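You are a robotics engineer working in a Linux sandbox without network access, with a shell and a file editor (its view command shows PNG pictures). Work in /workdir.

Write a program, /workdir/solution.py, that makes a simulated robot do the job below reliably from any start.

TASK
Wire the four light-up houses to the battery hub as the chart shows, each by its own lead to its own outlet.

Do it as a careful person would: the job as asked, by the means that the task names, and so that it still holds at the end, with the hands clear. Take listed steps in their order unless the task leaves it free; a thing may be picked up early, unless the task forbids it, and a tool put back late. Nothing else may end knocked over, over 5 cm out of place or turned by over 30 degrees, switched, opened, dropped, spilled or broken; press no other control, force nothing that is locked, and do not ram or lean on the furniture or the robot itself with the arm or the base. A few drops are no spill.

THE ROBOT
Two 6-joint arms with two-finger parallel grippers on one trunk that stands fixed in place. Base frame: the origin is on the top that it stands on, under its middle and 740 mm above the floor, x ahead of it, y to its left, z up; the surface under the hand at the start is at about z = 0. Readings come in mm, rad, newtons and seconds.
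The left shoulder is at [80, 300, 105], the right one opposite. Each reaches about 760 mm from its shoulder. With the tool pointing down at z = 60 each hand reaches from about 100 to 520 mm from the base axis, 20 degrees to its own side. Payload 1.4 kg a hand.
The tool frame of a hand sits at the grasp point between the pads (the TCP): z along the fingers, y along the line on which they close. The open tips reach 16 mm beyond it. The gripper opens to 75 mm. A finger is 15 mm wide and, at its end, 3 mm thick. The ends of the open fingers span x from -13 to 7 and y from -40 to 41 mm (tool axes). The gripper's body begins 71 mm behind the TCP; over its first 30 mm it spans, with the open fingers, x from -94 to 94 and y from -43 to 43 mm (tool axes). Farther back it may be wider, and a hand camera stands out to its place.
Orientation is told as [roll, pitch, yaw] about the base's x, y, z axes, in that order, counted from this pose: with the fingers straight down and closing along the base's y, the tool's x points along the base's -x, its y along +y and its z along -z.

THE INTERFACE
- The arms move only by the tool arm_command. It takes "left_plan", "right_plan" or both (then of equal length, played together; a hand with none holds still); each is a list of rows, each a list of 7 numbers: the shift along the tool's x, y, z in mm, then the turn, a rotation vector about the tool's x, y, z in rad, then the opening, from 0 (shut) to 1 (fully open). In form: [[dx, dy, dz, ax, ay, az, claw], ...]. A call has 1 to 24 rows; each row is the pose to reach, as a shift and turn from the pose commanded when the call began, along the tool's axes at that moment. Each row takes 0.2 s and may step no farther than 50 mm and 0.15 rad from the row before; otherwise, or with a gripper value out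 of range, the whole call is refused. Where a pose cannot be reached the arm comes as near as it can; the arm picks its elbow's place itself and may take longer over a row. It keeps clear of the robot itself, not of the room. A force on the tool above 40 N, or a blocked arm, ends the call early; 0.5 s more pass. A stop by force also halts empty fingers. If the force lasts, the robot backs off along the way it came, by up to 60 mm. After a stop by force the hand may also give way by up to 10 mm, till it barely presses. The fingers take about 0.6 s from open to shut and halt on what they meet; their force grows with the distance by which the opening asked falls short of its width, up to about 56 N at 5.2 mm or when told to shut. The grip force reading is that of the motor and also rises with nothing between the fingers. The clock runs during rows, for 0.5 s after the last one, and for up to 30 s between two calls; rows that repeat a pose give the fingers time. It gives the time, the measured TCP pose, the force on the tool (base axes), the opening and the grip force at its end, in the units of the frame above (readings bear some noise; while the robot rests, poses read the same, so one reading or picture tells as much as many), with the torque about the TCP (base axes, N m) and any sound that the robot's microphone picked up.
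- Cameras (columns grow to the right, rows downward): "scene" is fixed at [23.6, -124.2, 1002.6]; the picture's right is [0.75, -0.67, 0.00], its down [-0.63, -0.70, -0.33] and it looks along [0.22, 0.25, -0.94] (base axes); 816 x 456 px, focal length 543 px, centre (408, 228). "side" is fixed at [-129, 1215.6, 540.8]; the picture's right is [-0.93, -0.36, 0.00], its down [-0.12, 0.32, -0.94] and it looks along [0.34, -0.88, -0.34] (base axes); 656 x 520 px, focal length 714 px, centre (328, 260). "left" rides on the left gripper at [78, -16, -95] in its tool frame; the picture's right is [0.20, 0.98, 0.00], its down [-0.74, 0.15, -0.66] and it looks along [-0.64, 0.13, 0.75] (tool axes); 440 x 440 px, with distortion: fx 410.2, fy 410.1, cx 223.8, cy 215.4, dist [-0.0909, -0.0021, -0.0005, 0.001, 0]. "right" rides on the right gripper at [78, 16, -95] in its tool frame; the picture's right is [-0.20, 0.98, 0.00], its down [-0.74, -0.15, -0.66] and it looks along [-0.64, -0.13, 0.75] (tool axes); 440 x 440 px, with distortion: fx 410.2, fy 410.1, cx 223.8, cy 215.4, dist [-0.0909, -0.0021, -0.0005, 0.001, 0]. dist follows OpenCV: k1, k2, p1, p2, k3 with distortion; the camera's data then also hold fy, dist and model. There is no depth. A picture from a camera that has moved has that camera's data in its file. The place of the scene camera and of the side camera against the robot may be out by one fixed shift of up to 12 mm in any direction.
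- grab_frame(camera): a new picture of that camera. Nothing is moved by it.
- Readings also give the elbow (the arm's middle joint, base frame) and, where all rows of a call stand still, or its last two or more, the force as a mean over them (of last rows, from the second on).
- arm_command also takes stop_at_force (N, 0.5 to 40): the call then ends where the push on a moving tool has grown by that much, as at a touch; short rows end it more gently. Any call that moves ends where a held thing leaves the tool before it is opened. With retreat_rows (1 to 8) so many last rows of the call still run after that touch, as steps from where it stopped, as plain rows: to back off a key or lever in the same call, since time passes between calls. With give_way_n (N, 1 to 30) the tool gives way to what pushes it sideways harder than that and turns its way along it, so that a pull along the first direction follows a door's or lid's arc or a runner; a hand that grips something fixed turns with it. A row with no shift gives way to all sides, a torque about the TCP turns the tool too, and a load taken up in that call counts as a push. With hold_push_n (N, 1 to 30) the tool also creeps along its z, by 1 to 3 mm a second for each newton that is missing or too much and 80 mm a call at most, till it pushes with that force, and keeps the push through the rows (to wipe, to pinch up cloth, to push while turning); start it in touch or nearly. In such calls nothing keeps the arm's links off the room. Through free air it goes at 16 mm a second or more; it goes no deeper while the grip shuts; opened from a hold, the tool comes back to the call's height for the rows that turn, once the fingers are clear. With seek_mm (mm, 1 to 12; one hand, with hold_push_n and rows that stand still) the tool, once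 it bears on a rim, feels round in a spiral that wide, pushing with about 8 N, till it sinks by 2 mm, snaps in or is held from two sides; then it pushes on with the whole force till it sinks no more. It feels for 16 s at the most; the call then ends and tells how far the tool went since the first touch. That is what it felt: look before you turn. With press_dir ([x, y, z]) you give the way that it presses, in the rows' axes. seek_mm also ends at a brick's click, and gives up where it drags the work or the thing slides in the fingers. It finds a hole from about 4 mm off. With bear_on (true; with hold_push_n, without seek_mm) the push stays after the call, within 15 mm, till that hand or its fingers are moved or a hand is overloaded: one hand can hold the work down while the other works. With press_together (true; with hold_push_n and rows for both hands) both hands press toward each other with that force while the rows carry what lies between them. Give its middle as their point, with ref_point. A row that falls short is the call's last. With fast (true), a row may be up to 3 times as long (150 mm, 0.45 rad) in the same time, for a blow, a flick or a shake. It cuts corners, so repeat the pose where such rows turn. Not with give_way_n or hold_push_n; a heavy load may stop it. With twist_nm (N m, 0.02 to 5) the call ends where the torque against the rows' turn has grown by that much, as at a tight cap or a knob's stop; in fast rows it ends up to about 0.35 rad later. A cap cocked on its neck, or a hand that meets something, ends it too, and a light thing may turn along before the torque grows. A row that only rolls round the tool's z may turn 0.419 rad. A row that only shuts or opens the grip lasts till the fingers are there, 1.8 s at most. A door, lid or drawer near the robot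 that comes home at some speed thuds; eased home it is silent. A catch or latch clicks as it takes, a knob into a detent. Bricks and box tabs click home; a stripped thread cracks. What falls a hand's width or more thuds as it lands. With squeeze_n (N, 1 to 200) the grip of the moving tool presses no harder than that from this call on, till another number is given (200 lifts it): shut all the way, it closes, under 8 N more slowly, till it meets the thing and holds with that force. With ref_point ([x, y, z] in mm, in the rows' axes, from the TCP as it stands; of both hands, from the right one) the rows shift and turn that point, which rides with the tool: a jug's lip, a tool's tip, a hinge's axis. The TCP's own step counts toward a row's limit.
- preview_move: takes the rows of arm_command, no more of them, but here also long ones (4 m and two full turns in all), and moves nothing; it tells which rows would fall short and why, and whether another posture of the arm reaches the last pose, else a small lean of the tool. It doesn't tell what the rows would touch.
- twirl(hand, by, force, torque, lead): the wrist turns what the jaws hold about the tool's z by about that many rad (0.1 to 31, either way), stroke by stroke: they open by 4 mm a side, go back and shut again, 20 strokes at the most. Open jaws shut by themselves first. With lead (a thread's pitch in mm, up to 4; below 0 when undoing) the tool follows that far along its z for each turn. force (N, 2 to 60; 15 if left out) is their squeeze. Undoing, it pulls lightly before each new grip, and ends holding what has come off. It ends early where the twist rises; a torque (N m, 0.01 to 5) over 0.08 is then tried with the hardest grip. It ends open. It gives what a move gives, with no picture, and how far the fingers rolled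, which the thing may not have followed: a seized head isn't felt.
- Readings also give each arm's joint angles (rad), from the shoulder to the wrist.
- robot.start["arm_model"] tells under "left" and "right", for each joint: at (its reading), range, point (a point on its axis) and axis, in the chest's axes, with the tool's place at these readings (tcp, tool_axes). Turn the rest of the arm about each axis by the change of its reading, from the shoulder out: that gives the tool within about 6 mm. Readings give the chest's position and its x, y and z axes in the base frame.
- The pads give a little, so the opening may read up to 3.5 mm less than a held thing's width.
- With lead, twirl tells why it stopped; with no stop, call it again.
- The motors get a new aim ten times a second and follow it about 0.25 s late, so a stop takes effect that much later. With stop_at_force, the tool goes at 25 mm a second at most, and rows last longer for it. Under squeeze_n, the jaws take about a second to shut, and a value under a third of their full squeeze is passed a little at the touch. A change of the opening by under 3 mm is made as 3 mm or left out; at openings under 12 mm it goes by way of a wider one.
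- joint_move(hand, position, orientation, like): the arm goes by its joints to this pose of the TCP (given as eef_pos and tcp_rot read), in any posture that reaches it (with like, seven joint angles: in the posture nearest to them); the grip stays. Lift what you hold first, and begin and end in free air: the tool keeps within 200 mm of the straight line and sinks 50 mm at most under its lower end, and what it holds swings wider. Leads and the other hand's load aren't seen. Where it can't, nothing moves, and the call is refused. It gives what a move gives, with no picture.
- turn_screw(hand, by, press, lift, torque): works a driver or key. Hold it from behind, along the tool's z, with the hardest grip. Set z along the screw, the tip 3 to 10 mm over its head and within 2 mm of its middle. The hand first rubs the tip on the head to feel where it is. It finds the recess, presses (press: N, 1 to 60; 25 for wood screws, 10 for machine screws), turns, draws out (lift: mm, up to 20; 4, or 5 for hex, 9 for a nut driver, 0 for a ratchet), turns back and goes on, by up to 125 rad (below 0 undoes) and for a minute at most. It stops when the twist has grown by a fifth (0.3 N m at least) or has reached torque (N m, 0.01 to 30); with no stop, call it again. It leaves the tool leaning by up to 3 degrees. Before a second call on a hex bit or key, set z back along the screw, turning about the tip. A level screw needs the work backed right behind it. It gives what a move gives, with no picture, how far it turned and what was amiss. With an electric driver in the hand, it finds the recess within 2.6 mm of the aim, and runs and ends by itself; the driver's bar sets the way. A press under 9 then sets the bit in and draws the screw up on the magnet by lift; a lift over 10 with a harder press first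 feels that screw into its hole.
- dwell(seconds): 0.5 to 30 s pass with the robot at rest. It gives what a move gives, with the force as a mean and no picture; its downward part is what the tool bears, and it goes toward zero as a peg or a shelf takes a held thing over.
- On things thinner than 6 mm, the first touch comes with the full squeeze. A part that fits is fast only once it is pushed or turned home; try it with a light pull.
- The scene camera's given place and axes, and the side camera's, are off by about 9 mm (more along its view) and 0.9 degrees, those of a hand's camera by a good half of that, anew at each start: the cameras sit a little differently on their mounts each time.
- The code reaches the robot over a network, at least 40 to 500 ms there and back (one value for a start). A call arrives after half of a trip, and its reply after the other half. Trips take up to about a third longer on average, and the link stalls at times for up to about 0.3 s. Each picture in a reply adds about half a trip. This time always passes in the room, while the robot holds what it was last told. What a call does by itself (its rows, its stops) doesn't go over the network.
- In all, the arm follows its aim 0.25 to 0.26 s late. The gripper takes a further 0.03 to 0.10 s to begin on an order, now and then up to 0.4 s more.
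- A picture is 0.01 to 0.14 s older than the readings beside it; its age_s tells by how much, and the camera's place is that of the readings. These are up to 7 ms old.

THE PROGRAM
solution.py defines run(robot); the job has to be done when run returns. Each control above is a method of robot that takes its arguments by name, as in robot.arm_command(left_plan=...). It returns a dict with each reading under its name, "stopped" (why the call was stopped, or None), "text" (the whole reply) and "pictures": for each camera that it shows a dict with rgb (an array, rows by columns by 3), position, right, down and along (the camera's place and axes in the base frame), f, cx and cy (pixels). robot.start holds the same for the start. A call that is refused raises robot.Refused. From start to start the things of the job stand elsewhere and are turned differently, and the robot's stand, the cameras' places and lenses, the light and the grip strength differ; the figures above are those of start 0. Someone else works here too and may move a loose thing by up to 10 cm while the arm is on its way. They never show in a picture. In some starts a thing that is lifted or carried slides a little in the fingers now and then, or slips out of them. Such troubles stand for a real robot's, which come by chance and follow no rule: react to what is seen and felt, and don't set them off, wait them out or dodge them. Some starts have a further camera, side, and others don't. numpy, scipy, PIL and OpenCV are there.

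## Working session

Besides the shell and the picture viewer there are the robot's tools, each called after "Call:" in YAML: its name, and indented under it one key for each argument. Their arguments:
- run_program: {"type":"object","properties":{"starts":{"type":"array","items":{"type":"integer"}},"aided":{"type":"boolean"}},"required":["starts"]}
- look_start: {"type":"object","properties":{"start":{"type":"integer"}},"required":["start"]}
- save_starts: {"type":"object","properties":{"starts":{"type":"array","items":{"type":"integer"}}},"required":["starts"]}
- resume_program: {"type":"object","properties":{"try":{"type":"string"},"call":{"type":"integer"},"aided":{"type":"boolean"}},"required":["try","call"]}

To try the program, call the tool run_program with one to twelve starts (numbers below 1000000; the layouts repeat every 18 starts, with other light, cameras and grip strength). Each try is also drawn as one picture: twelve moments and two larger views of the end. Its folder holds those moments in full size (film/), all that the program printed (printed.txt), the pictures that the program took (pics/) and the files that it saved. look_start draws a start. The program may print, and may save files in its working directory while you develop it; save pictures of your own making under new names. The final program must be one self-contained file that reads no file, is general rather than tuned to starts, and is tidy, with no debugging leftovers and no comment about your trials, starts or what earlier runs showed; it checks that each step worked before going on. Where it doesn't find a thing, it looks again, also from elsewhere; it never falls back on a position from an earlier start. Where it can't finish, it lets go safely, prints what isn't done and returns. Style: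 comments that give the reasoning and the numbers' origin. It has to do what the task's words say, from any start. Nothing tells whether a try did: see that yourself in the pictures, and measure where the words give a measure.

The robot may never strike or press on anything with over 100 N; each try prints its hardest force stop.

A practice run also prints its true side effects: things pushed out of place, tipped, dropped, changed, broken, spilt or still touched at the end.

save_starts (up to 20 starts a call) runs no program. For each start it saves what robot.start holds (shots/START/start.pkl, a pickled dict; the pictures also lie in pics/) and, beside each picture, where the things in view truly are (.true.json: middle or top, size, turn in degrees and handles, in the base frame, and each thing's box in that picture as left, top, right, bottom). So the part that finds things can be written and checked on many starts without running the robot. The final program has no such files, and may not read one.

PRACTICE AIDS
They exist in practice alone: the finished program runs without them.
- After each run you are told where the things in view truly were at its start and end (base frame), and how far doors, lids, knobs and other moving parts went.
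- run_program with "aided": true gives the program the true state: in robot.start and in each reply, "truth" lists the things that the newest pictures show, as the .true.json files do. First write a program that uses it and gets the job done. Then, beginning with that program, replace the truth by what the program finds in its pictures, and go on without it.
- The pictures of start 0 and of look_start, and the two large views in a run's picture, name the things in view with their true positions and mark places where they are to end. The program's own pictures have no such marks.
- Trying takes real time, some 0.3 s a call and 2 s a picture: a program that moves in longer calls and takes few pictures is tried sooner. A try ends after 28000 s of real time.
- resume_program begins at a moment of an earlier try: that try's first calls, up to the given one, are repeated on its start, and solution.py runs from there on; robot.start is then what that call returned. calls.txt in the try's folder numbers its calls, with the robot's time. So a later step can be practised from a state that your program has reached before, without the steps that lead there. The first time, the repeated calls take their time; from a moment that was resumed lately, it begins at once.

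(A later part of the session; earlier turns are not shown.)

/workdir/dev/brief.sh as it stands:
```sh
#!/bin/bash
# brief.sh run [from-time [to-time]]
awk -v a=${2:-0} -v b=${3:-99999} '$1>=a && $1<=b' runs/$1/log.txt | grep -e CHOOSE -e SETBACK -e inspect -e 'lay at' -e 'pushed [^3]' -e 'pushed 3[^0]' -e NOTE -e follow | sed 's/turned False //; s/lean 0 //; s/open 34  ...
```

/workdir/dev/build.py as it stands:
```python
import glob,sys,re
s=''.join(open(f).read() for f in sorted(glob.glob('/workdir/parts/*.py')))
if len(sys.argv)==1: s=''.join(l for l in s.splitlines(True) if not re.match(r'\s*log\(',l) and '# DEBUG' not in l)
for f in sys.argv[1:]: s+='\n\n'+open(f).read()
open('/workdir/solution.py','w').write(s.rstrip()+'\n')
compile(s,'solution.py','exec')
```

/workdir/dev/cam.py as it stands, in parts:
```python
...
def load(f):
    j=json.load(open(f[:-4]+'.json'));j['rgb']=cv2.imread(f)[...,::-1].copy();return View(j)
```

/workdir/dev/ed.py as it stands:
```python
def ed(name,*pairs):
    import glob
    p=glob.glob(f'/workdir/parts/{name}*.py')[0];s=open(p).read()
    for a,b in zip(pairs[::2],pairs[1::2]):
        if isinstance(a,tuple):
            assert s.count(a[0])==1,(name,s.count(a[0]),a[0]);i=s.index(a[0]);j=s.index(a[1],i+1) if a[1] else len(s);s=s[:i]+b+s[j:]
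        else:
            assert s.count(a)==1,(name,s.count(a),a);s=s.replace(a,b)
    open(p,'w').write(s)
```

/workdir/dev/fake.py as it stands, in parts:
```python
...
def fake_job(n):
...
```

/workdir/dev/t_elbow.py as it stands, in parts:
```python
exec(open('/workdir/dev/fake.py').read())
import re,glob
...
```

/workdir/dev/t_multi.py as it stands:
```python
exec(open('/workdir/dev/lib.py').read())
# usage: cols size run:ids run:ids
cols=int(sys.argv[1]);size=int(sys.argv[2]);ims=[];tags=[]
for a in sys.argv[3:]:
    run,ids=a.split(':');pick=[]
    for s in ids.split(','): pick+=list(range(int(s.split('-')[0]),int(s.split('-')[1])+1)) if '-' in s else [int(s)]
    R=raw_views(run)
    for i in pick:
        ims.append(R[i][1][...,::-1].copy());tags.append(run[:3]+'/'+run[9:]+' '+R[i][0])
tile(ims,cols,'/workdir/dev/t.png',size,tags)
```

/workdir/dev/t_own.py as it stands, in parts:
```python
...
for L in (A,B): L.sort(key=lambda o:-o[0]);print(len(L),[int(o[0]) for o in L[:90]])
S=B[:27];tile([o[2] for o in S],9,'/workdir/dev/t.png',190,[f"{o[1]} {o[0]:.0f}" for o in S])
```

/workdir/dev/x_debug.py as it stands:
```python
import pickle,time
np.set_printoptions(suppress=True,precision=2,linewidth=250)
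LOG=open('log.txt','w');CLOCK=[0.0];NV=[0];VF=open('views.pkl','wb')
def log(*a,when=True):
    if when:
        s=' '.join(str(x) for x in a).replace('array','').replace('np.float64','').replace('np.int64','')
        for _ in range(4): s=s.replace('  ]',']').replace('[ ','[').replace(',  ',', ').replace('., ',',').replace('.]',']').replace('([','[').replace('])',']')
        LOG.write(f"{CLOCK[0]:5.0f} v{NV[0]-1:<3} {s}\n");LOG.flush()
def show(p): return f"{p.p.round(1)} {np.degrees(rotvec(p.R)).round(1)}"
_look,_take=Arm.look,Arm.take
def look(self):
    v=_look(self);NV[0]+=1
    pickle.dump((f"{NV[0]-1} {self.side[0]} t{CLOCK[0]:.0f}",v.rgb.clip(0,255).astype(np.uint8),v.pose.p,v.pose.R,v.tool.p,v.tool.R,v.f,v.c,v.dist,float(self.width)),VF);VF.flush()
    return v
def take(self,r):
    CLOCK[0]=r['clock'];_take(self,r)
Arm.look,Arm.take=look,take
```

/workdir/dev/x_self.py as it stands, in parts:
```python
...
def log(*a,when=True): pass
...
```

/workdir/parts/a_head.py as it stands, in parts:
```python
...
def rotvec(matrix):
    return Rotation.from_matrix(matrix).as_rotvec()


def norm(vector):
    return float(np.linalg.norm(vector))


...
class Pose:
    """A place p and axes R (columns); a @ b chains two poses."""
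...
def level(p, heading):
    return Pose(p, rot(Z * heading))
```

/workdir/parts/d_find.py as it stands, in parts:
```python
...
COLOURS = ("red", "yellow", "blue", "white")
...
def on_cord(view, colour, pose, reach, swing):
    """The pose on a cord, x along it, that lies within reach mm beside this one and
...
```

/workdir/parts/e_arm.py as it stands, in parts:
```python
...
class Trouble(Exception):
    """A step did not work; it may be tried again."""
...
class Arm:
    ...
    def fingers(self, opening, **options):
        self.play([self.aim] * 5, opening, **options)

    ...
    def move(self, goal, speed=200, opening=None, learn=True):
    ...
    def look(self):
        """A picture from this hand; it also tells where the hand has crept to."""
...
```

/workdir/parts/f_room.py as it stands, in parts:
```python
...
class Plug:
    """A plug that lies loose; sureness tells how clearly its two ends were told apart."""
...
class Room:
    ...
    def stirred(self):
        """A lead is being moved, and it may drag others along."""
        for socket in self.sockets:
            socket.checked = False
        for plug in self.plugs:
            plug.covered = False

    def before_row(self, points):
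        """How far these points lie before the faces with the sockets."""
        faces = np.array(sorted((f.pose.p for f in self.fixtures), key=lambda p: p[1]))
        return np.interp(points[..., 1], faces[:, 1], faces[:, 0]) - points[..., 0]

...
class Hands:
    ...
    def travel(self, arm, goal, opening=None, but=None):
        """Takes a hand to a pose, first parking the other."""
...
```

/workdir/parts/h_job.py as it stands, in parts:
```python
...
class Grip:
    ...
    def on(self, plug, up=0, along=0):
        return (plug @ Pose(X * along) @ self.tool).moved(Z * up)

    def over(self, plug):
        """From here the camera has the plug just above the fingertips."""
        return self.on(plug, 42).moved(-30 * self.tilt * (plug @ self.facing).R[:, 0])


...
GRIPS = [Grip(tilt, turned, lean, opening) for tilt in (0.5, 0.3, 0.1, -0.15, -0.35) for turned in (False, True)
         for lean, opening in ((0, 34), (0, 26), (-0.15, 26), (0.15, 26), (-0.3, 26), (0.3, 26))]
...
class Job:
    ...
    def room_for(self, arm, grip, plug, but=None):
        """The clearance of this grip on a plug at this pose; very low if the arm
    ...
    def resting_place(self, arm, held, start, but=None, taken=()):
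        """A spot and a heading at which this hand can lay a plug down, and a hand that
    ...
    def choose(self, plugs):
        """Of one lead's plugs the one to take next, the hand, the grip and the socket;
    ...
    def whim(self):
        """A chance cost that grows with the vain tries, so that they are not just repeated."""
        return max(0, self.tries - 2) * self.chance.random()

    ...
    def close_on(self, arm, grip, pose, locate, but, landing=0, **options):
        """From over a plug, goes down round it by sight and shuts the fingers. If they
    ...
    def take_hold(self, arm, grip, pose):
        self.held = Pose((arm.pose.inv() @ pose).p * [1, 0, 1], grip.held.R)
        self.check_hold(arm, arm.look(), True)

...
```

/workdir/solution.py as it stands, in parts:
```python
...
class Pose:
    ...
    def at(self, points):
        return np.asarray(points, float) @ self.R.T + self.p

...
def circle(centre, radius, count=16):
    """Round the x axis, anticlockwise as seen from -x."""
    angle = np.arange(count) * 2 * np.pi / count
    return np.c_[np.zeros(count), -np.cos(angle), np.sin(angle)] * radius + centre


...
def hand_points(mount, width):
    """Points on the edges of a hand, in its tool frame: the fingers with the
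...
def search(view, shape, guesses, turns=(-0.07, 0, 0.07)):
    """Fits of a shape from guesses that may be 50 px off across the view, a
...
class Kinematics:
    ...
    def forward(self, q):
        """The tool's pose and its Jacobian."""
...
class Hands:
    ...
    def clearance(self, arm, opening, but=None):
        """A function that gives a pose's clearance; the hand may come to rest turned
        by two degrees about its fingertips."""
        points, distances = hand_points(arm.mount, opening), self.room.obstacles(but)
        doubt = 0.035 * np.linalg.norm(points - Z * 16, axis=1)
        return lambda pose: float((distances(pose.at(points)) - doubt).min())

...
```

```bash
cd /workdir && cp old/sol_028.py solution.py; cat > dev/t_self.py <<'EOF'
exec(open('/workdir/dev/fake.py').read())
import pickle,re,collections
job=fake_job(3);D=pickle.load(open('/workdir/runs/029_start3/self.pkl','rb'));job.room.plugs=[]
R=[]
for side,route,text in D:
    arm=job.hands.arms[side=='right']
    bad=[int(x) for x in re.search(r'short: row ([0-9, ]+)',text).group(1).replace(',',' ').split()] if 'short' in text else []
    if bad and ('body' not in text or bad[0]<3): continue
    for k,q in enumerate(route):
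        if k<1: continue
        if bad and k+1>bad[0]: break
        pose=arm.told.forward(q)[0]
        rel=(pose.at(hand_points(arm.mount,34))-arm.told.base)*[1,np.sign(arm.told.base[1]),1]
        R.append((k+1 in bad,side,q,rel,pose))
print(len(R),sum(r[0] for r in R))
# picture: good poses' hand points (green), for bad poses the points (red) by height slices
W=3;im=np.zeros((2*400*1,3*400,3),np.uint8)
sl=[(0,30),(30,60),(60,90),(90,120),(120,150),(150,190)]
good=np.vstack([r[3] for r in R if not r[0]])
from scipy.spatial import cKDTree
good=good[(np.hypot(good[:,0],good[:,1])<150)&(good[:,2]<200)];T=cKDTree(good[::1])
def put(P,col,rad):
    for k,(a,b) in enumerate(sl):
        for p in P[(P[:,2]>=a)&(P[:,2]<b)]:
            u,v=int(200-p[1]*1.3),int(200-p[0]*1.3)
            if 0<=u<400 and 0<=v<400: cv2.circle(im,(u+400*(k%3),v+400*(k//3)),rad,col,-1)
put(good,(0,120,0),0)
for r in R:
    if r[0]:
        P=r[3];P=P[(np.hypot(P[:,0],P[:,1])<120)&(P[:,2]<190)]
        if len(P): put(P[[np.hypot(P[:,0],P[:,1]).argmin()]],(0,0,255),2)
for k in range(6): cv2.rectangle(im,(400*(k%3)+200-78,400*(k//3)+200-78),(400*(k%3)+200+78,400*(k//3)+200+78),(255,255,255),1)
cv2.imwrite('/workdir/dev/t.png',im)
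cl={a.side:job.hands.clearance(a,34) for a in job.hands.arms}
for r in sorted([r for r in R if r[0]],key=lambda r:-cl[r[1]](r[4]))[:45]:
    P=r[3][r[3][:,2]<190];print(r[1],round(cl[r[1]](r[4])),r[2].round(2),P[np.hypot(P[:,0],P[:,1]).argmin()].round(),r[4].p.round())
print(np.histogram([r[2][2] for r in R if not r[0]],np.arange(2.5,3.05,.05)))
EOF
python3 dev/t_self.py
```

```text
12441 611
left 29 [ 1.25 -0.45  2.63  0.49  1.76  0.36] [-20. -94.  60.] [142. 105.  18.]
right 29 [ 1.37 -0.45  2.59  1.02  1.47 -1.69] [  5. -96.  78.] [ 116. -163.   18.]
left 24 [ 1.18 -0.29  2.54  0.68  2.11  0.6 ] [  -9. -105.   55.] [189. 153.  18.]
right 22 [ 0.94 -0.28  2.57  0.5   2.04  0.31] [ 37. -88.  51.] [ 234. -166.   14.]
right 20 [ 1.24 -0.25  2.33  1.38  1.86  1.6 ] [ 26. -94. 125.] [ 106. -185.   60.]
left 18 [ 0.87 -0.33  2.58  0.59  2.07  0.41] [ 31. -84.  55.] [234. 193.  18.]
left 18 [ 1.   -0.38  2.58  1.08  1.09 -1.86] [ 32. -89.  73.] [ 99. 166.  14.]
right 17 [ 1.26 -0.52  2.61  0.96  1.28 -1.28] [ 36. -84.  83.] [  96. -165.   18.]
right 17 [ 1.04 -0.41  2.49  1.27  1.11 -2.02] [ 13. -85. 110.] [  92. -172.   40.]
left 17 [ 1.17 -0.57  2.7   0.62  1.88  0.62] [ 43. -81. 181.] [154. 146.  14.]
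right 16 [ 0.97 -0.39  2.58  1.08  1.09 -1.86] [ 35. -88.  73.] [ 103. -167.   14.]
left 16 [ 0.67 -0.37  2.59  0.76  2.13  0.69] [ 26. -90.  55.] [225. 251.  18.]
right 15 [ 1.19 -0.14  2.38  1.2   1.72  0.67] [ 43. -76.  32.] [  98. -199.   40.]
left 15 [ 1.18 -0.48  2.6   1.01  1.87  1.5 ] [ 29. -90.  70.] [120. 174.  18.]
left 11 [ 1.15 -0.52  2.63  0.93  1.29 -1.23] [ 42. -80.  79.] [110. 169.  14.]
right 11 [ 1.06 -0.01  2.26  1.34  1.67  0.54] [ 50. -72.  54.] [ 107. -203.   60.]
right 10 [ 0.81 -0.59  2.69  0.63  1.86  0.58] [ 70. -59. 185.] [ 201. -188.   18.]
right 10 [ 1.28 -0.53  2.54  1.07  1.49 -0.92] [ 30. -73. 110.] [ 116. -189.   40.]
left 9 [ 1.36 -0.4   2.63  0.96  1.71 -1.26] [ 48. -79.  66.] [149. 192.  14.]
left 9 [ 0.87 -0.47  2.65  0.47  1.66  0.17] [ 25. -74.  60.] [203. 144.  18.]
left 8 [ 1.29 -0.36  2.57  1.1   2.05  1.92] [ 55. -78.  80.] [134. 181.  14.]
right 6 [ 1.2  -0.27  2.52  1.08  1.83  0.93] [ 42. -71.  74.] [ 107. -203.   18.]
left 6 [ 0.96 -0.38  2.59  1.    2.14  1.12] [ 70. -50.  87.] [175. 236.  18.]
left 6 [ 1.   -0.5   2.63  1.01  1.07 -1.55] [ 37. -82.  65.] [ 98. 165.  18.]
right 6 [ 1.3  -0.75  2.75  0.8   1.81  1.38] [-10. -71. 178.] [ 102. -141.   18.]
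left 6 [ 1.   -0.47  2.59  1.11  1.28 -1.85] [ 27. -80.  84.] [126. 186.  18.]
left 4 [ 0.78 -0.4   2.62  0.96  2.15  1.06] [ 78. -34.  83.] [185. 258.  14.]
right 4 [ 1.33 -0.12  2.46  1.21  2.    1.8 ] [ 26. -94.  76.] [ 117. -190.   14.]
left 3 [ 1.35 -0.17  2.56  1.01  1.8  -0.71] [ 38. -71.  66.] [145. 221.  14.]
right 3 [ 1.13 -0.57  2.64  0.97  1.29 -1.2 ] [ 40. -71.  83.] [ 111. -178.   18.]
left 3 [ 0.78 -0.16  2.47  1.25  1.16 -1.83] [ 59. -69.  84.] [120. 201.  18.]
left 3 [-0.55 -0.36  2.6   0.98  1.   -1.14] [28. 68. 57.] [191. 314.  14.]
right 3 [ 0.87 -0.46  2.61  1.1   1.08 -1.77] [ 40. -76.  73.] [ 110. -178.   18.]
right 2 [ 1.12 -0.12  2.49  1.1   1.48 -0.86] [ 41. -63.   6.] [ 119. -220.   14.]
right 2 [ 0.57 -0.33  2.65  0.96  1.25  1.15] [ 53. -71.  60.] [ 100. -166.   18.]
left 2 [ 0.97 -0.53  2.64  0.99  1.07 -1.48] [ 47. -74.  76.] [102. 167.  18.]
left 2 [-1.08 -0.09  2.52  1.11  1.35  1.21] [60. 65. 71.] [173. 350.  18.]
left 2 [ 0.8  -0.44  2.61  1.09  1.08 -1.82] [ 48. -72.  69.] [119. 182.  14.]
right 2 [ 1.37 -0.68  2.7   0.95  2.04  1.21] [-10. -66. 185.] [ 123. -184.   18.]
left 1 [ 1.04 -0.66  2.6   1.02  1.1  -1.21] [ 48. -61. 182.] [ 94. 164.  40.]
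left 1 [-0.24 -0.66  2.52  1.29  1.07 -1.6 ] [ 65.   4. 107.] [175. 286.  60.]
left 1 [ 0.77 -0.09  2.5   1.04  1.4   0.49] [ 28. -80.   1.] [ 95. 198.  14.]
left 1 [ 0.89 -0.15  2.34  1.28  1.48  0.26] [ -8. -65. 171.] [100. 208.  60.]
left 1 [ 0.92 -0.12  2.49  1.1   1.66  0.87] [ 37. -66.   6.] [104. 210.  14.]
right 0 [ 0.07 -0.59  2.36  1.31  1.26 -0.08] [  1. -20. 175.] [ 153. -246.  100.]
(array([978, 782, 643, 430, 218,  99,  30,   1,   0,   0]), array([2.5 , 2.55, 2.6 , 2.65, 2.7 , 2.75, 2.8 , 2.85, 2.9 , 2.95, 3.  ]))
```

View /workdir/dev/t.png

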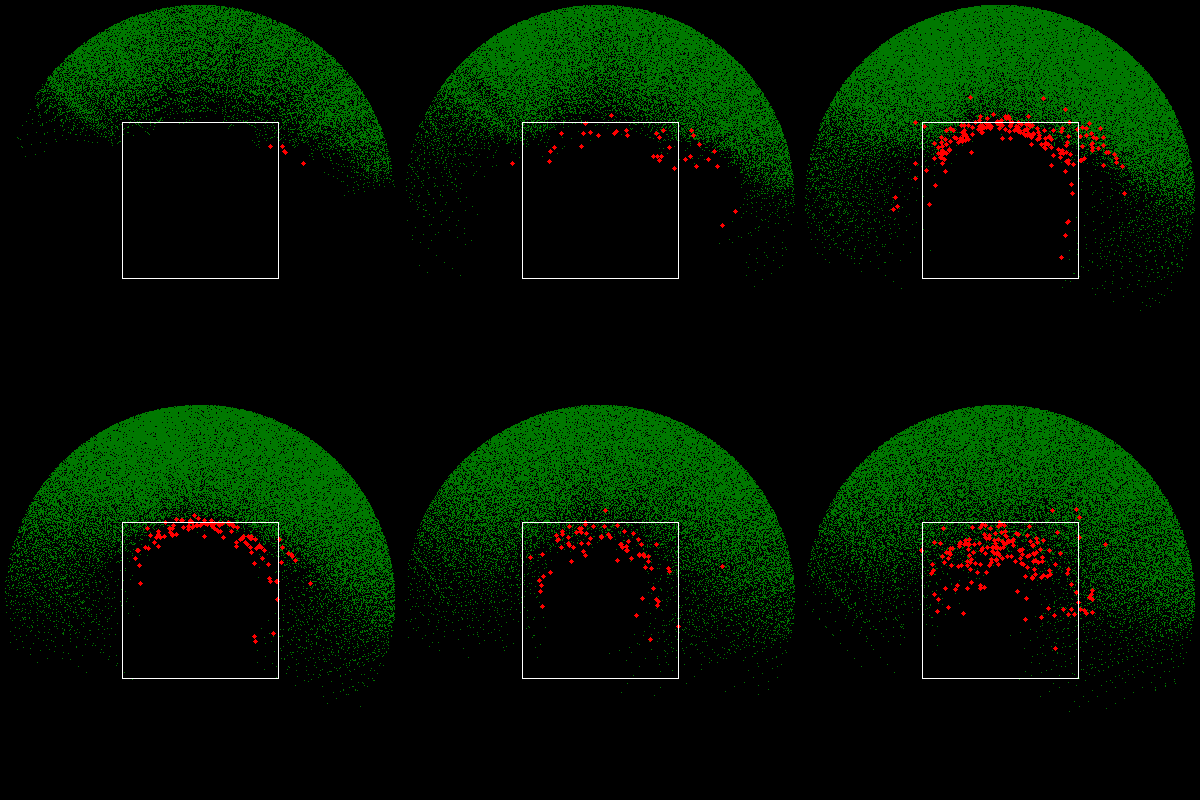

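```bash
cd /workdir && cat >> dev/t_self.py <<'EOF'
print('----')
def dist(P,low,high):
    low,high=np.array(low),np.array(high);o=abs(P-(low+high)/2)-(high-low)/2
    return (np.linalg.norm(np.maximum(o,0),axis=-1)+np.minimum(o.max(-1),0))
bad=np.array([r[0] for r in R]);C=np.array([cl[r[1]](r[4]) for r in R]);P=np.array([r[3] for r in R]);q2=np.array([r[2][2] for r in R])
doubt=0.035*np.linalg.norm(hand_points(arm.mount,34)-Z*16,axis=1)
keep=C>-1;bad,P,q2=bad[keep],P[keep],q2[keep];print(keep.sum(),bad.sum())
res=[]
for x,y,z in itertools.product((30,40,50,60),(90,110,130,160,200),(40,60,80,100,130)):
    d=(dist(P,(-60,-y,0),(x,0,z))-doubt).min(1)>-1
    res.append(((d&bad).sum()*40+(~d&~bad).sum(),x,y,z,(d&bad).sum(),(~d&~bad).sum()))
for r in sorted(res)[:12]: print(r)
EOF
python3 dev/t_self.py | sed -n '/----/,$p'
```

```text
----Traceback (most recent call last):
  File "/workdir/dev/t_self.py", line 42, in <module>
    bad=np.array([r[0] for r in R]);C=np.array([cl[r[1]](r[4]) for r in R]);P=np.array([r[3] for r in R]);q2=np.array([r[2][2] for r in R])
                                                                              ~~~~~~~~^^^^^^^^^^^^^^^^^^^
ValueError: setting an array element with a sequence. The requested array has an inhomogeneous shape after 1 dimensions. The detected shape was (12441,) + inhomogeneous part.
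```

```bash
cd /workdir && python3 - <<'EOF'
s=open('dev/t_self.py').read()
s=s.replace("P=np.array([r[3] for r in R]);","n=min(len(r[3]) for r in R);P=np.array([r[3][:n] for r in R]);").replace("-Z*16,axis=1)\n","-Z*16,axis=1)[:n]\n")
open('dev/t_self.py','w').write(s)
EOF
python3 dev/t_self.py | sed -n '/----/,$p'
```

```text
----
7064 55
(np.int64(430), 40, 110, 60, np.int64(8), np.int64(110))
(np.int64(490), 50, 110, 60, np.int64(7), np.int64(210))
(np.int64(536), 40, 130, 60, np.int64(7), np.int64(256))
(np.int64(561), 40, 110, 80, np.int64(8), np.int64(241))
(np.int64(566), 30, 110, 80, np.int64(10), np.int64(166))
(np.int64(598), 30, 130, 60, np.int64(11), np.int64(158))
(np.int64(609), 60, 110, 60, np.int64(7), np.int64(329))
(np.int64(623), 30, 110, 100, np.int64(9), np.int64(263))
(np.int64(635), 40, 110, 100, np.int64(7), np.int64(355))
(np.int64(639), 50, 110, 80, np.int64(7), np.int64(359))
(np.int64(644), 30, 130, 80, np.int64(8), np.int64(324))
(np.int64(649), 50, 130, 60, np.int64(7), np.int64(369))
```

```bash
cd /workdir && python3 - <<'EOF'
import sys;sys.path.insert(0,'/workdir/dev')
from ed import ed
ed('f', '''    # The arms' bases and the pole of the scene camera between them.
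    STAND = [(Pose([60, y, 0]), (-60, -60, 0), (60, 60, 170)) for y in (-300, 300)] + [
        (Pose(), (-60, -50, 0), (45, 50, 900))]
''','''    # The arms' bases, the pole of the scene camera between them, and the bases' feet:
    # the room that preview_move keeps clear round them.
    STAND = [(Pose([60, y, 0]), (-60, -60, 0), (60, 60, 170)) for y in (-300, 300)] + [
        (Pose(), (-60, -50, 0), (45, 50, 900))]
    FEET = [(Pose([60, y, 0]), (-60, -60, 0), (45, 60, 65)) for y in (-245, 245)]
''', "blocks = self.STAND + [b", "blocks = self.STAND + self.FEET + [b")
EOF
python3 dev/build.py dev/x_debug.py; cat dev/lib.py | head -20; cat > dev/t40.py <<'EOF'
exec(open('/workdir/dev/fake.py').read())
job=fake_job(4);room=job.room
room.plugs=[Plug('blue',level([202,202,7.5],np.radians(-11))),Plug('blue',level([176,160,7.5],np.radians(-41)))]
for c in COLOURS: room.cords[c][:]=0
for s in room.sockets: s.filled=s.colour!='blue'
job.order=['white','yellow','red','blue'];job.lead=job.colour='blue'
for p in room.plugs:
    for a in job.hands.arms:
        print(p.pose.p,a.side,[(g.name[5:],round(c)) for g in GRIPS if g.opening==34 and (c:=job.room_for(a,g,p.pose,p))>-1])
for job.tries in (1,3,5,8):
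    t=time.time();r=job.choose(room.plugs);print(job.tries,r and (r[0].pose.p,r[1].side,r[2].name,r[3] and r[3].name),time.time()-t)
    if r and not r[3]: pl=job.resting_place(r[1],r[2].held,r[0].pose,r[0]);print(pl.p,pl.heading)
EOF
python3 dev/t40.py
```

```text
import glob,json,pickle,sys,os,time
for f in sorted(glob.glob('/workdir/parts/*.py')): exec(compile(open(f).read(),f,'exec'))
sys.path.insert(0,'/workdir/dev')
from tile import tile
np.set_printoptions(suppress=True,precision=2,linewidth=170)
def loadpic(f):
    j=json.load(open(f[:-4]+'.json'));j['rgb']=cv2.imread(f)[...,::-1].copy();return j
def tool_of(r,side): return Pose(r[side+'_eef_pos'],Rotation.from_euler('xyz',r[side+'_tcp_rot']).as_matrix()@TOOL_DOWN)
def draw(view,items,z=2,crop=None,mask=True):
    im=np.clip(view.rgb,0,255).astype(np.uint8)[...,::-1].copy()
    if mask: im[(view.free<.5)&(cv2.dilate(view.free,np.ones((3,3)))>.5)]=(255,128,0)
    pts=[]
    for shape,pose in items:
        f=find_edges(view,shape(view,pose),pose,2)
        if f is None: continue
        P,n,t,tr,g=f;uv=view.project(pose.at(P));pts+=list(zip(uv,(tr>.5)&(abs(((uv-t)*n).sum(1))<1)))
    lo=np.zeros(2,int)
    if crop and pts:
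        U=np.array([p[0] for p in pts]);lo=np.maximum(U.min(0)-crop,0).astype(int);hi=(U.max(0)+crop).astype(int);im=im[lo[1]:hi[1],lo[0]:hi[0]]
    im=cv2.resize(im,None,fx=z,fy=z,interpolation=cv2.INTER_CUBIC)
[202.  202.    7.5] left [('0.3 turned False lean 0 open 34', 6), ('0.1 turned False lean 0 open 34', 17), ('-0.15 turned False lean 0 open 34', 19), ('-0.35 turned False lean 0 open 34', 20)]
[202.  202.    7.5] right []
[176.  160.    7.5] left [('0.1 turned False lean 0 open 34', 1), ('-0.15 turned False lean 0 open 34', 17), ('-0.35 turned False lean 0 open 34', 18)]
[176.  160.    7.5] right [('0.5 turned True lean 0 open 34', 19), ('-0.15 turned False lean 0 open 34', 9), ('-0.35 turned False lean 0 open 34', 18)]
1 (array([202. , 202. ,   7.5]), 'left', 'tilt 0.3 turned False lean 0 open 34', None) 0.834221363067627
[180.  -20.    7.5] -1.5
3 (array([202. , 202. ,   7.5]), 'left', 'tilt 0.1 turned False lean 0 open 34', None) 0.7636616230010986
[180.  -20.    7.5] -1.5
5 (array([202. , 202. ,   7.5]), 'left', 'tilt -0.15 turned False lean 0 open 34', None) 0.8463773727416992
[240.  -80.    7.5] 0.3
8 (array([176. , 160. ,   7.5]), 'left', 'tilt -0.15 turned False lean 0 open 26', None) 0.8071451187133789
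[ 260.  -120.     7.5] 0.6
```

```bash
cd /workdir && for r in 40 41 42; do grep -B14 "do not get down" runs/028_start$r/log.txt | grep -e "CHOOSE" -e " down" -e SETBACK -e NOTE| cut -c1-150; done; echo; grep -h -B1 "NOTE pinched" runs/028*/log.txt | cut -c1-120
```

```text
  530 v116 CHOOSE cord yellow end [212. -10.   3] at [187. -26.   3] to [220.  -140.     7.5] left tilt 0.3 turned False lean 0 open 17
  538 v118    down 19 0 miss [-0.7  1.9 -0.4] [0.2  0.4 -3.3]
  540 v119    down 19.0 0 miss [0.4  0.6 -1.2] [0.1  0.5 -0.1]
  542 v120    down 0 0 miss [3.5  3.2 -4.9] [0.3 -0.5  0.2]
  544 v121    down 0.0 0 miss [5.   1.9 -5. ] [0.4 -0.3 13.4]
  547 v122    down 0.0 0 miss [6.4  0.9 -5. ] [0.1 -1.4  6.4]
  549 v123    down 1.2 0 miss [7.2  0.6 -3.7] [0.  -1.2 -0.3]
  549 v123 SETBACK the fingers do not get down by the yellow plug
  632 v142    down 19.0 0 miss [-5.5 -5.  -4.1] [3.2  0.7 -0.6]
  634 v143    down 19.0 0 miss [-4.6 -3.7 -2. ] [0.9  0.4 -0.6]
  636 v144    down 19.0 0 miss [-3.4 -2.9 -2.2] [0.5  0.5 -0.2]
  638 v145    down 0 0 miss [0.3 -3.3 -2.1] [-0.1 -0.6  2.1]
  639 v146    down 0.0 0 miss [-4.5 -1.9 -0.6] [-0.2  0.4 -1.4]
  641 v147    down 0.0 0 miss [2.8 -3.1 -5.3] [0.1 -2.6  3.5]
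  643 v148    down 0.0 0 miss [-8.5 -0.2  2.2] [-0.2  3.1 -4.2]
  643 v148 SETBACK the fingers do not get down by the red plug
  937 v213 CHOOSE cord blue end [174. 216.   3] at [150. 220.   3] to [220.  360.    7.5] left tilt -0.2 turned True lean 0 open 17
  953 v215    down 19 0 miss [-1.1 -0.6  0.2] [-0.1  0.1  0.1]
  955 v216    down 0 0 miss [-2.6  1.3 -6. ] [0.4  0.6 -0. ]
  956 v217    down 0.0 0 miss [-2.6  1.  -5.9] [-0.   0.7  0.1]
  958 v218    down 0.0 0 miss [-2.6  1.1 -5.7] [0.2 0.7 0.3]
  960 v219    down 0.0 0 miss [-2.6  0.7 -5.6] [-0.   0.7 -3.4]
  960 v219 SETBACK the fingers do not get down by the blue plug
 1451 v283 CHOOSE cord blue end [174. 216.   3] at [151. 220.   3] to [220.  360.    7.5] left tilt -0.2 turned True lean 0 open 17
 1467 v285    down 19 0 miss [-0.3 -0.3 -0.2] [-0.1 -0.   0.2]
 1469 v286    down 0 0 miss [-2.7  1.2 -5.9] [0.2  0.6 -0.3]
 1471 v287    down 0.0 0 miss [-2.9  0.8 -5.6] [0.1  0.6 -3.3]
 1472 v288    down 0.0 0 miss [-2.6  1.3 -5.8] [0.2  0.4 -0.2]
 1474 v289    down 0.0 0 miss [-2.3  0.8 -5.6] [0.  0.6 0.1]
 1474 v289 SETBACK the fingers do not get down by the blue plug
  520 v127    down 19 0 miss [-0.6  3.   1.9] [-0.   0.1  0.3]
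  521 v128    down 19.0 0 miss [-0.7  1.9  1.9] [0.  0.2 0.4]
  523 v129    down 0 0 miss [8.3 -0.3 -2.7] [-0.1 -1.1  1.4]
  524 v130    down 0.0 0 miss [6.6 -0.  -1.7] [-0.2 -1.5  0.9]
  526 v131    down 1.2 0 miss [7.4 -0.3 -0.7] [-0.1 -1.9  1. ]
  527 v132    down 2.4 0 miss [7.2 -0.   0.7] [-0.1 -1.7  1. ]
  527 v132 SETBACK the fingers do not get down by the red plug
  671 v166    down 0.0 -10 miss [7.  -2.7 -0.3] [0.2  1.  -0.1]
  673 v167    down 0.0 -10 miss [9.4 -3.8  0.2] [-0.2  1.3 -2. ]
  674 v168    down 0.0 -10 miss [8.4 -3.5 -0.8] [-0.2  0.1 -1.1]
  676 v169    down 0 0 miss [3.4 -2.8  8.2] [-0.4 -0.2 -8.6]
  678 v170    down 0.0 0 miss [13.5 -5.7 -7.6] [-0.1  0.3  1.6]
  679 v171    down 0.0 0 miss [12.2 -4.9 -2.5] [-0.7 -0.4 -4.8]
  681 v172    down 0.0 0 miss [11.6 -6.4 -2.2] [-0.7 -0.2 -2.4]
  681 v172 SETBACK the fingers do not get down by the red plug
  557 v125 SETBACK the yellow plug is no longer where it was
  557 v125 CHOOSE yellow [280. -56.   8] 78 right tilt 0.5 turned False lean 0 open 26 outlet 1 4.7
  562 v127    down 19 0 miss [2.9 -1.4  1. ] [0.1 -1.3  0.6]
  564 v128    down 0 0 miss [1.7 -4.2 -7.4] [-0.6  0.4 -0.3]
  566 v129    down 0.0 0 miss [1.7 -4.2 -7.7] [-0.3  0.4 -0.3]
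  568 v130    down 0.0 0 miss [1.4 -4.5 -7.8] [-0.2  0.5 -0.4]
  569 v131    down 0.0 0 miss [1.1 -4.3 -7.7] [-0.3  0.8 -0.6]
  569 v131 SETBACK the fingers do not get down by the yellow plug
  647 v151 CHOOSE cord yellow end [276. -83.   3] at [265. -104.    3] to [260.  -220.     7.5] right tilt 0.1 turned True lean 0 open 17
  662 v153    down 19 0 miss [-3.5  1.2  2.3] [-0.   0.5  0.3]
  664 v154    down 0 0 miss [-7.4  1.9 -1.8] [0.2 1.  0. ]
  666 v155    down 1.2 0 miss [-6.8  2.2 -0.9] [0.3 1.  0. ]
  668 v156    down 1.2 0 miss [-6.5  2.1 -1.2] [0.1  1.  -0. ]
  669 v157    down 1.2 0 miss [-6.4  2.2 -0.8] [0.3  0.9 -0. ]
  669 v157 SETBACK the fingers do not get down by the yellow plug

  702 v195    down 0.0 0 miss [-3.9 -0.4 -2. ] [-0.1  0.6 -0.2]
  705 v195 NOTE pinched 2.7
--
  740 v204    down 0.0 0 miss [-3.2  0.9 -2.5] [0.2 0.7 0.1]
  747 v204 NOTE pinched 12.4
--
  681 v205    down 0.0 0 miss [-0.7  1.2 -2.8] [0.5 0.2 0.1]
  684 v205 NOTE pinched 3.6
--
  577 v143    down 0.0 0 miss [-2.6 -0.6 -1.8] [-0.1  0.6 -0.1]
  583 v143 NOTE pinched 10.8
--
  619 v153    down 0.0 0 miss [-1.7 -0.7 -2.7] [-0.2  0.4 -0.2]
  622 v153 NOTE pinched 2.3
--
  362 v100    down 0.0 0 miss [-3.2 -0.  -2.2] [0.1  0.7 -0. ]
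  365 v100 NOTE pinched 2.9
--
  538 v144    down 0.0 0 miss [-3.3 -1.5 -3.6] [0.1  0.5 -0.1]
  540 v144 NOTE pinched 2.9
```

```bash
cd /workdir && python3 - <<'EOF'
import sys;sys.path.insert(0,'/workdir/dev')
from ed import ed
ed('h',
'''        self.chance = np.random.default_rng(0)
''','''        self.failures = []          # the arm and its pose for each grip that came to nothing
        self.chance = np.random.default_rng(0)
''',
'''                    + room.before_row(plug.pose.p) / 150 + 0.2 * (arm is not self.hands.busy) + 2 * self.whim())
''','''                    + room.before_row(plug.pose.p) / 150 + 0.2 * (arm is not self.hands.busy)
                    + 2 * self.whim() + 2.5 * self.failed_before(arm, grip.on(plug.pose)))
''',
'''    # ---- handling
''','''    def failed_before(self, arm, pose):
        """How many grips much like this one have come to nothing."""
        return sum(np.exp(-(norm(pose.p - other.p) / 20) ** 2 - (norm(rotvec(pose.R @ other.R.T)) / 0.4) ** 2)
                   for hand, other in self.failures if hand is arm)

    @contextlib.contextmanager
    def trying(self, arm, pose):
        try:
            yield
        except Trouble:
            self.failures.append((arm, pose))
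            raise

    # ---- handling
''',
'''    def close_on(self, arm, grip, pose, locate, but, landing=0, **options):
        """From over a plug, goes down round it by sight and shuts the fingers. If they
        land off its middle, they comb along it from there. Gives the plug's pose."""
''','''    def close_on(self, arm, grip, pose, locate, but=None, landing=0, leeway=5, **options):
        """From over a plug or a cord, goes down round it by sight and shuts the fingers.
        If they land off a plug's middle, they comb along it from there. Gives its pose."""
''',
'''            if miss[2] < -5 or abs(miss[0]) > 2 * enough[0] + 2:
                raise Trouble(f"the fingers do not get down by the {self.colour} plug")
''','''            if miss[2] < -leeway or abs(miss[0]) > enough[0] + leeway:
                raise Trouble(f"the fingers do not get down by the {self.colour} lead")
            if miss[2] < -2.5:      # they rest on something, and are not to scrape over it
                arm.move(arm.pose, learn=False)
''',
'''        self.hands.travel(arm, over, 75 if self.hands.clearance(arm, 75, plug)(over) > 5 else max(grip.opening, 26), plug)
''','''        with self.trying(arm, grip.on(plug.pose)):
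            self.hands.travel(arm, over, 75 if self.hands.clearance(arm, 75, plug)(over) > 5 else max(grip.opening, 26), plug)
''',
'''        pose = self.close_on(arm, grip, plug.pose, locate, None, landing)
        self.room.stirred()
        self.take_hold(arm, grip, pose)
''','''        with self.trying(arm, grip.on(plug.pose)):
            pose = self.close_on(arm, grip, plug.pose, locate, landing=landing)
            self.room.stirred()
            self.take_hold(arm, grip, pose)
''',
'''            if self.room_for(arm, grip, pose) > 4 and self.room_for(arm, grip, Pose(spot + Z * 15, pose.R)) > 4:
''','''            if (self.failed_before(arm, grip.on(pose)) < 0.3 and self.room_for(arm, grip, pose) > 4
                    and self.room_for(arm, grip, Pose(spot + Z * 15, pose.R)) > 4):
''',
('''        self.hands.travel(arm, grip.over(pose), 26)
''','''        log("NOTE pinched"'''),'''        with self.trying(arm, grip.on(pose)):
            self.hands.travel(arm, grip.over(pose), 26)
            pose, score = on_cord(arm.look(), colour, pose, 16, 0.5)
            if score < 0.3:
                raise Trouble(f"the {colour} cord is not where it seemed to be")
            # Held this lightly, the cord slips before it tears.
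            pose = self.close_on(arm, grip, pose, locate, leeway=9, squeeze_n=8)
''')
EOF
cat dev/ed.py; grep -n "NOTE pinched" -B10 -A12 parts/h_job.py
```

```text
def ed(name,*pairs):
    import glob
    p=glob.glob(f'/workdir/parts/{name}*.py')[0];s=open(p).read()
    for a,b in zip(pairs[::2],pairs[1::2]):
        if isinstance(a,tuple):
            assert s.count(a[0])==1,(name,s.count(a[0]),a[0]);i=s.index(a[0]);j=s.index(a[1],i+1) if a[1] else len(s);s=s[:i]+b+s[j:]
        else:
            assert s.count(a)==1,(name,s.count(a),a);s=s.replace(a,b)
    open(p,'w').write(s)
411-            raise Trouble(f"no hand can get at the {colour} cord")
412-        pose, spot, arm, grip = pinch
413-        log("CHOOSE cord", colour, "end", path[-1].p.round(), "at", pose.p.round(), "to", spot, arm.side, grip.name)
414-        with self.trying(arm, grip.on(pose)):
415-            self.hands.travel(arm, grip.over(pose), 26)
416-            pose, score = on_cord(arm.look(), colour, pose, 16, 0.5)
417-            if score < 0.3:
418-                raise Trouble(f"the {colour} cord is not where it seemed to be")
419-            # Held this lightly, the cord slips before it tears.
420-            pose = self.close_on(arm, grip, pose, locate, leeway=9, squeeze_n=8)
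421:        log("NOTE pinched", arm.width)
422-        room.stirred()
423-        room.forget(colour)
424-        self.last_seen = Pose((path[-1].p + pose.p) / 2)
425-        if arm.width < 0.3:     # on a cord the pads read 1 mm apart
426-            raise Trouble(f"the fingers missed the {colour} cord")
427-        arm.shift(Z * 20, 60)
428-        arm.carry(grip.on(Pose(spot + Z * 10, pose.R)))
429-        self.let_go(arm, 17)
430-
431-    def plug_in(self, arm, socket):
432-        """Lines the pin up by sight, feels it in lightly and pushes it home."""
433-        def goal(gap, offset=0):
```

```bash
cd /workdir && python3 dev/build.py dev/x_debug.py && bash dev/brief.sh 028_start16 190 760 | head -90
```

```text
 203 v48 CHOOSE white [351. 164. 6] -63 left its house 0.6
 249 v64 inspect white its house [-1.8 0.1 0.2] [0.9 -1.5 0. ] support 0.98 87 inside 1.0
 249 v64 SETBACK the white plug is not home in its house
 250 v65 inspect white its house [-1.3 0.2 0.1] [0.4 -0.9 -0.1] support 1.0 85 inside 1.0
 252 v66 inspect white its house [-1.2 0.1 0.1] [0.6 -0.4 0. ] support 0.83 91 inside 1.0
 254 v67 inspect white its house [-1.8 -0.1 0.2] [1.1 -0.1 0.4] support 0.58 92 inside 0.75
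 264 v71 inspect white its house [-2.3 0.1 0.3] [1.7 -1.7 0.1] support 0.97 86 inside 1.0
 264 v71 SETBACK the white plug is not home in its house
 265 v72 inspect white its house [-2.1 0.2 0.4] [1.5 -0.6 0.1] support 1.0 85 inside 1.0
 267 v73 inspect white its house [-1.2 0.1 -0. ] [1.1 -0.5 0.3] support 0.89 93 inside 1.0
 269 v74 inspect white its house [-1.7 -0. 0.2] [1.5 0.8 0.3] support 0.54 91 inside 0.71
 279 v78 inspect white its house [1. 0.5 0.1] [0.3 1. -0.5] support 1.0 87 inside 1.0
 279 v78 CHOOSE white [312. 130. 9] -59 left outlet 3 1.5
 284 v79 SETBACK the white plug is no longer where it was
 284 v79 CHOOSE white [309. 170. 10] -73 left outlet 3 1.6
 326 v93 inspect white outlet 3 [0.1 -0.1 0.5] [-1.2 -0.2 -0.4] support 1.0 86 inside 1.0
 326 v93 NOTE orders [('yrb', 0.5), ('ryb', 1.3), ('rby', 8.1), ('ybr', 8.9)]
 326 v93 CHOOSE yellow [227. -43. 8] 126 right outlet 1 2.5
 384 v111 inspect yellow outlet 1 [0.4 -0.1 0.2] [0.6 -0. 0.6] support 1.0 95 inside 1.0
 384 v111 CHOOSE yellow [182. -52. 9] 127 right None 4.6
 405 v116 lay at [220. -40. 7.5] -34
 420 v118 CHOOSE yellow [207. -27. 12] -16 left lean -0.3 open 26 its house 4.4
 432 v119 NOTE cords [12. 13] landing 0
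 482 v136 inspect yellow its house [1.5 0.3 -0.7] [2.4 0.8 0.9] support 0.96 85 inside 1.0
 482 v136 NOTE orders [('rb', 0.8), ('br', 5.6)]
 482 v136 CHOOSE red [354. -88. 5] 74 right outlet 4 1.1
 492 v137 SETBACK the red plug is no longer where it was
 498 v139 CHOOSE red [260. 120. 11] -87 left lean 0.3 open 26 its house 3.0
 514 v140 NOTE cords [10. 11. 1. 2. 3. 6] landing -15
 556 v158 pushed 36
 559 v159 pushed 42
 563 v161 inspect red its house [0.8 0.1 0.1] [-0.4 0.1 0. ] support 0.07 86 inside 0.0
 563 v161 SETBACK the red plug is not home in its house
 566 v162 inspect red its house [-5.7 -0.2 0.1] [-0. -0. 0.5] support 0.1 85 inside 0.0
 575 v164 SETBACK in look the left arm was held up: row 6 (row 6: the arm would meet the robot's body; short by 14.0 mm and 0.07 r
 577 v164 SETBACK in look the left arm was held up: row 2 (row 2: the arm would meet the robot's body; short by 5.0 mm and 0.07 ra
 581 v166 CHOOSE red [388. 191. 8] -41 left lean 0.15 open 26 its house 1.6
 621 v182 pushed 36
 624 v183 pushed 42
 628 v185 inspect red its house [0.4 -0. 0. ] [-0.8 0. 0.1] support 0.07 82 inside 0.0
 628 v185 SETBACK the red plug is not home in its house
 631 v186 inspect red its house [-5.6 0.3 0. ] [0.6 0.1 -0.3] support 0.14 85 inside 0.0
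 633 v187 CHOOSE red [378. 197. 16] -36 left lean 0.15 open 26 its house 1.6
 636 v188 NOTE cords [9. 10. 9. 10. 11. 12. 13. 14. 15. 16. 17. 18. 19] landing -15
 648 v195 SETBACK the red plug is not held well: the fingers are 19.4 mm apart
 660 v197 follow red 15 [295. 184. 3] True
 663 v198 follow red 14 [217. 185. 3] True
 666 v199 follow red 44 [301. 195. 3] False
 666 v199 CHOOSE cord red end [364. 216. 3] at [341. 217. 3] to [200. 180. 7.5] left tilt 0.3 turned True open 17
 684 v205 NOTE pinched 3.6
 703 v207 CHOOSE red [287. 113. 8] -72 left lean -0.15 open 26 its house 2.4
 743 v223 inspect red its house [1.3 0.3 -0.6] [4.4 0.7 1.9] support 1.0 87 inside 1.0
 743 v223 CHOOSE red [296. 186. 12] -16 left outlet 4 2.0
 748 v224 SETBACK the red plug is no longer where it was
 751 v225 CHOOSE red [363. 185. -2] -29 left open 26 outlet 4 2.0
 756 v226 SETBACK the red plug is no longer where it was
 759 v227 CHOOSE red [350. 186. 13] -30 left open 26 outlet 4 2.2
```

```bash
cd /workdir && awk '$1>=232 && $1<=280' runs/028_start16/log.txt | grep -e tip -e pushed -e inspect -e hold | cut -c1-150; awk '$1>=514 && $1<=582' runs/028_start16/log.txt | grep -v sight| cut -c1-150; python3 dev/t_multi.py 5 300 028_start16:140,144,146,147,148,152,156,157,159,161,162,166,172,174,181
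```

```text
  232 v58     tip [-42.7   0.6  11.2] [-0.1 -1.2 -0.2]
  234 v59      hold [-0.  -0.2  1.6] [0.5 3.3 0.2] w 14.0 known 0.72 best 0.86 83
  234 v59     tip [-17.5  -0.1   1.3] [-0.1  0.2 -0.2]
  235 v60      hold [-0.  -0.2  1.6] [0.5 3.3 0.2] w 14.0 known 0.63 best 0.7 83
  235 v60     tip [-4.1 -0.1  1. ] [-0.2 -0.2 -0.4]
  237 v61      hold [-0.  -0.2  1.6] [0.5 3.3 0.2] w 14.0 known 0.67 best 0.75 85
  237 v61     tip [-5.7 -0.8  0. ] [0.2 0.2 0.2]
  241 v62      hold [-0.  -0.2  1.6] [0.5 3.3 0.2] w 14.0 known 0.59 best 0.69 84
  241 v62     tip [2.5  0.  -0.4] [0.4  0.5 -0. ]
  244 v62     pushed 30
  244 v63      hold [-0.  -0.2  1.6] [0.5 3.3 0.2] w 14.0 known 0.41 best 0.53 84
  244 v63     tip [7.6 -0.  -0.1] [0.4 -0.2 -0.2]
  249 v64    inspect white its house [-1.8  0.1  0.2] [0.9 -1.5  0. ] support 0.98 87 inside 1.0
  250 v65    inspect white its house [-1.3  0.2  0.1] [0.4 -0.9 -0.1] support 1.0 85 inside 1.0
  252 v66    inspect white its house [-1.2  0.1  0.1] [0.6 -0.4  0. ] support 0.83 91 inside 1.0
  254 v67    inspect white its house [-1.8 -0.1  0.2] [1.1 -0.1  0.4] support 0.58 92 inside 0.75
  256 v68      hold [1.2 -0.  -2.1] [-0.8  4.   0.5] w 14.0 known 0.53 best 0.57 87
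  256 v69      hold [1.2 -0.  -2.1] [-0.8  4.   0.5] w 14.0 known 0.54 best 0.56 88
  256 v69     tip [8.2  0.4 -2.9] [-0.4  3.2  0.4]
  259 v69     pushed 30
  259 v70      hold [1.2 -0.  -2.1] [-0.8  4.   0.5] w 14.0 known 0.54 best 0.6 87
  259 v70     tip [8.2  0.3 -2.3] [0.4  0.3 -0. ]
  264 v71    inspect white its house [-2.3  0.1  0.3] [1.7 -1.7  0.1] support 0.97 86 inside 1.0
  265 v72    inspect white its house [-2.1  0.2  0.4] [1.5 -0.6  0.1] support 1.0 85 inside 1.0
  267 v73    inspect white its house [-1.2  0.1 -0. ] [1.1 -0.5  0.3] support 0.89 93 inside 1.0
  269 v74    inspect white its house [-1.7 -0.   0.2] [1.5 0.8 0.3] support 0.54 91 inside 0.71
  271 v75      hold [2.2  0.1 -0.5] [-0.6 -4.6  0.5] w 14.0 known 0.52 best 0.57 87
  271 v76      hold [2.2  0.1 -0.5] [-0.6 -4.6  0.5] w 14.0 known 0.55 best 0.56 86
  271 v76     tip [8.5 0.8 1.3] [0.7 -5.2  0.6]
  274 v76     pushed 30
  274 v77      hold [2.2  0.1 -0.5] [-0.6 -4.6  0.5] w 14.0 known 0.49 best 0.55 85
  274 v77     tip [9.2 0.5 1.1] [0.7 -0.1  0. ]
  279 v78    inspect white its house [1.  0.5 0.1] [0.3  1.  -0.5] support 1.0 87 inside 1.0
  514 v139   travel left 2 legs to [253. 143.  69] miss [0.3 0.2 0.9]
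  514 v140    note red [[260,115, 9], -88, 0.81, 57), [283,107,12], -61, 0.78, 55)]
  514 v140 NOTE cords [10. 11.  1.  2.  3.  6] landing -15
  516 v141      fit [259.5 114.4   8.8] -88 0.73 52
  516 v141    down 19 -15 miss [0.7 -1.9 -2.4] [0.2 -1.5 -0.5]
  517 v142      fit [259.6 116.2   9.9] -88 0.76 66
  517 v142    down 19.0 -15 miss [0.2 2.9 3.2] [1.  -0.8  0.7]
  518 v143      fit [260.  116.6   9.8] -88 0.72 59
  518 v143    down 19.0 -15 miss [1.5 0.7 0.7] [0.3 -0.2 -0. ]
  520 v144      fit [259.1 116.3   9.5] -88 0.71 66
  520 v144    down 0 -15 miss [2.  1.9 0.4] [0.2 -0.2  0.1]
  522 v145      fit [258.9 113.9   9.8] -88 0.75 67
  522 v145    down 0 0 miss [14.   1.6  0.3] [0.1 -2.3 -1.3]
  523 v146      fit [258.8 113.3   9.8] -88 0.76 66
  523 v146    down 1.2 0 miss [14.1  1.3  1.6] [0.3 -2.5 -1.3]
  525 v147      fit [255.2 113.3  10.6] -91 0.77 63
  525 v147    down 2.4 0 miss [-3.6 -2.5 -0.7] [-0.4  1.5 -1.4]
  526 v148      fit [253.2 115.3  10.3] -95 0.76 65
  526 v148    down 3.5999999999999996 0 miss [-3.7 -1.7  0.6] [-0.1  1.5 -2.2]
  528 v149     hold [-5.5  0.1 -4.1] [-2.1  1.8 -0.8] w 14.0 known 0.23 best 0.87 101
  532 v150     hold [-4.2  0.2 -4.4] [-0.   3.7 -0.1] w 14.0 known 0.76 best 0.89 100
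  540 v150   travel left 3 legs to [303. 201.  75] miss [-0.2 -1.1 -0.5]
  540 v151     hold [-4.4  0.3 -4.8] [0.  1.8 0.2] w 14.0 known 0.82 best 0.95 102
  542 v152    tip [-43.7  -4.6   8.3] [-0.6 -0.2 -1.1]
  544 v153    tip [-20.   -2.   -2.3] [-0.1  0.5 -0.6]
  546 v154    tip [-5.5 -0.7 -0. ] [-0.   0.3 -0.4]
  547 v155    tip [-4.7  0.7 -0.4] [0.2  0.  -0.1]
  548 v156    tip [-4.6  0.5 -0.3] [0.1 -0.   0.2]
  552 v157    tip [1.8 -3.6  0.2] [-0.2  0.7 -0.7]
  554 v157    pushed 30
  554 v158    tip [1.7 -3.5  0.3] [-0.3  1.1 -1. ]
  556 v158    pushed 36
  556 v159    tip [1.8 -3.4  0.4] [-0.3  1.1 -1. ]
  559 v159    pushed 42
  559 v160    tip [1.8 -3.2  0.6] [-0.4  1.1 -1.1]
  563 v161   inspect red its house [0.8 0.1 0.1] [-0.4  0.1  0. ] support 0.07 86 inside 0.0
  563 v161 SETBACK the red plug is not home in its house
  566 v161   travel left 1 legs to [388. 205. 125] miss [-0.7 -2.3 -0.2]
  566 v162   inspect red its house [-5.7 -0.2  0.1] [-0.  -0.   0.5] support 0.1 85 inside 0.0
  569 v162   travel left 1 legs to [249. 147. 130] miss [-1.  -0.5 -0.5]
  569 v163  hunt red [260.  120.    7.5] True
  569 v163    note red [[284,132,12], -89, 0.92, 73)]
  572 v163   travel left 1 legs to [223. 224. 130] miss [0.4  0.1 -0.8]
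  572 v164  hunt red [240.  200.    7.5] True
  572 v164    note red [[285,134,11], -87, 0.94, 49)]
  572 v164    note blue [[224,204,10], -90, 0.91, 75)]
  575 v164 SETBACK in look the left arm was held up: row 6 (row 6: the arm would meet the robot's body; short by 14.0 mm and 0.07 rad)
  577 v164 SETBACK in look the left arm was held up: row 2 (row 2: the arm would meet the robot's body; short by 5.0 mm and 0.07 rad)
  579 v164   travel left 1 legs to [151. 246. 133] miss [-4.5  5.  -2.4]
  579 v165  hunt red [160.  240.    7.5] True
  579 v165    note red [[285,132, 8], -88, 0.92, 44)]
  579 v165    note blue [[223,204,10], -88, 0.93, 62)]
  581 v165   travel left 1 legs to [264. 185. 130] miss [1.1 -3.4 -1.2]
  581 v166  hunt red [280.  160.    7.5] True
  581 v166    note red [[388,191, 8], -41, 0.98, 51), [285,133,12], -88, 0.92, 66)]
  581 v166 CHOOSE red [388. 191.   8] -41 left tilt 0.5 turned False lean 0.15 open 26 its house 1.6
```

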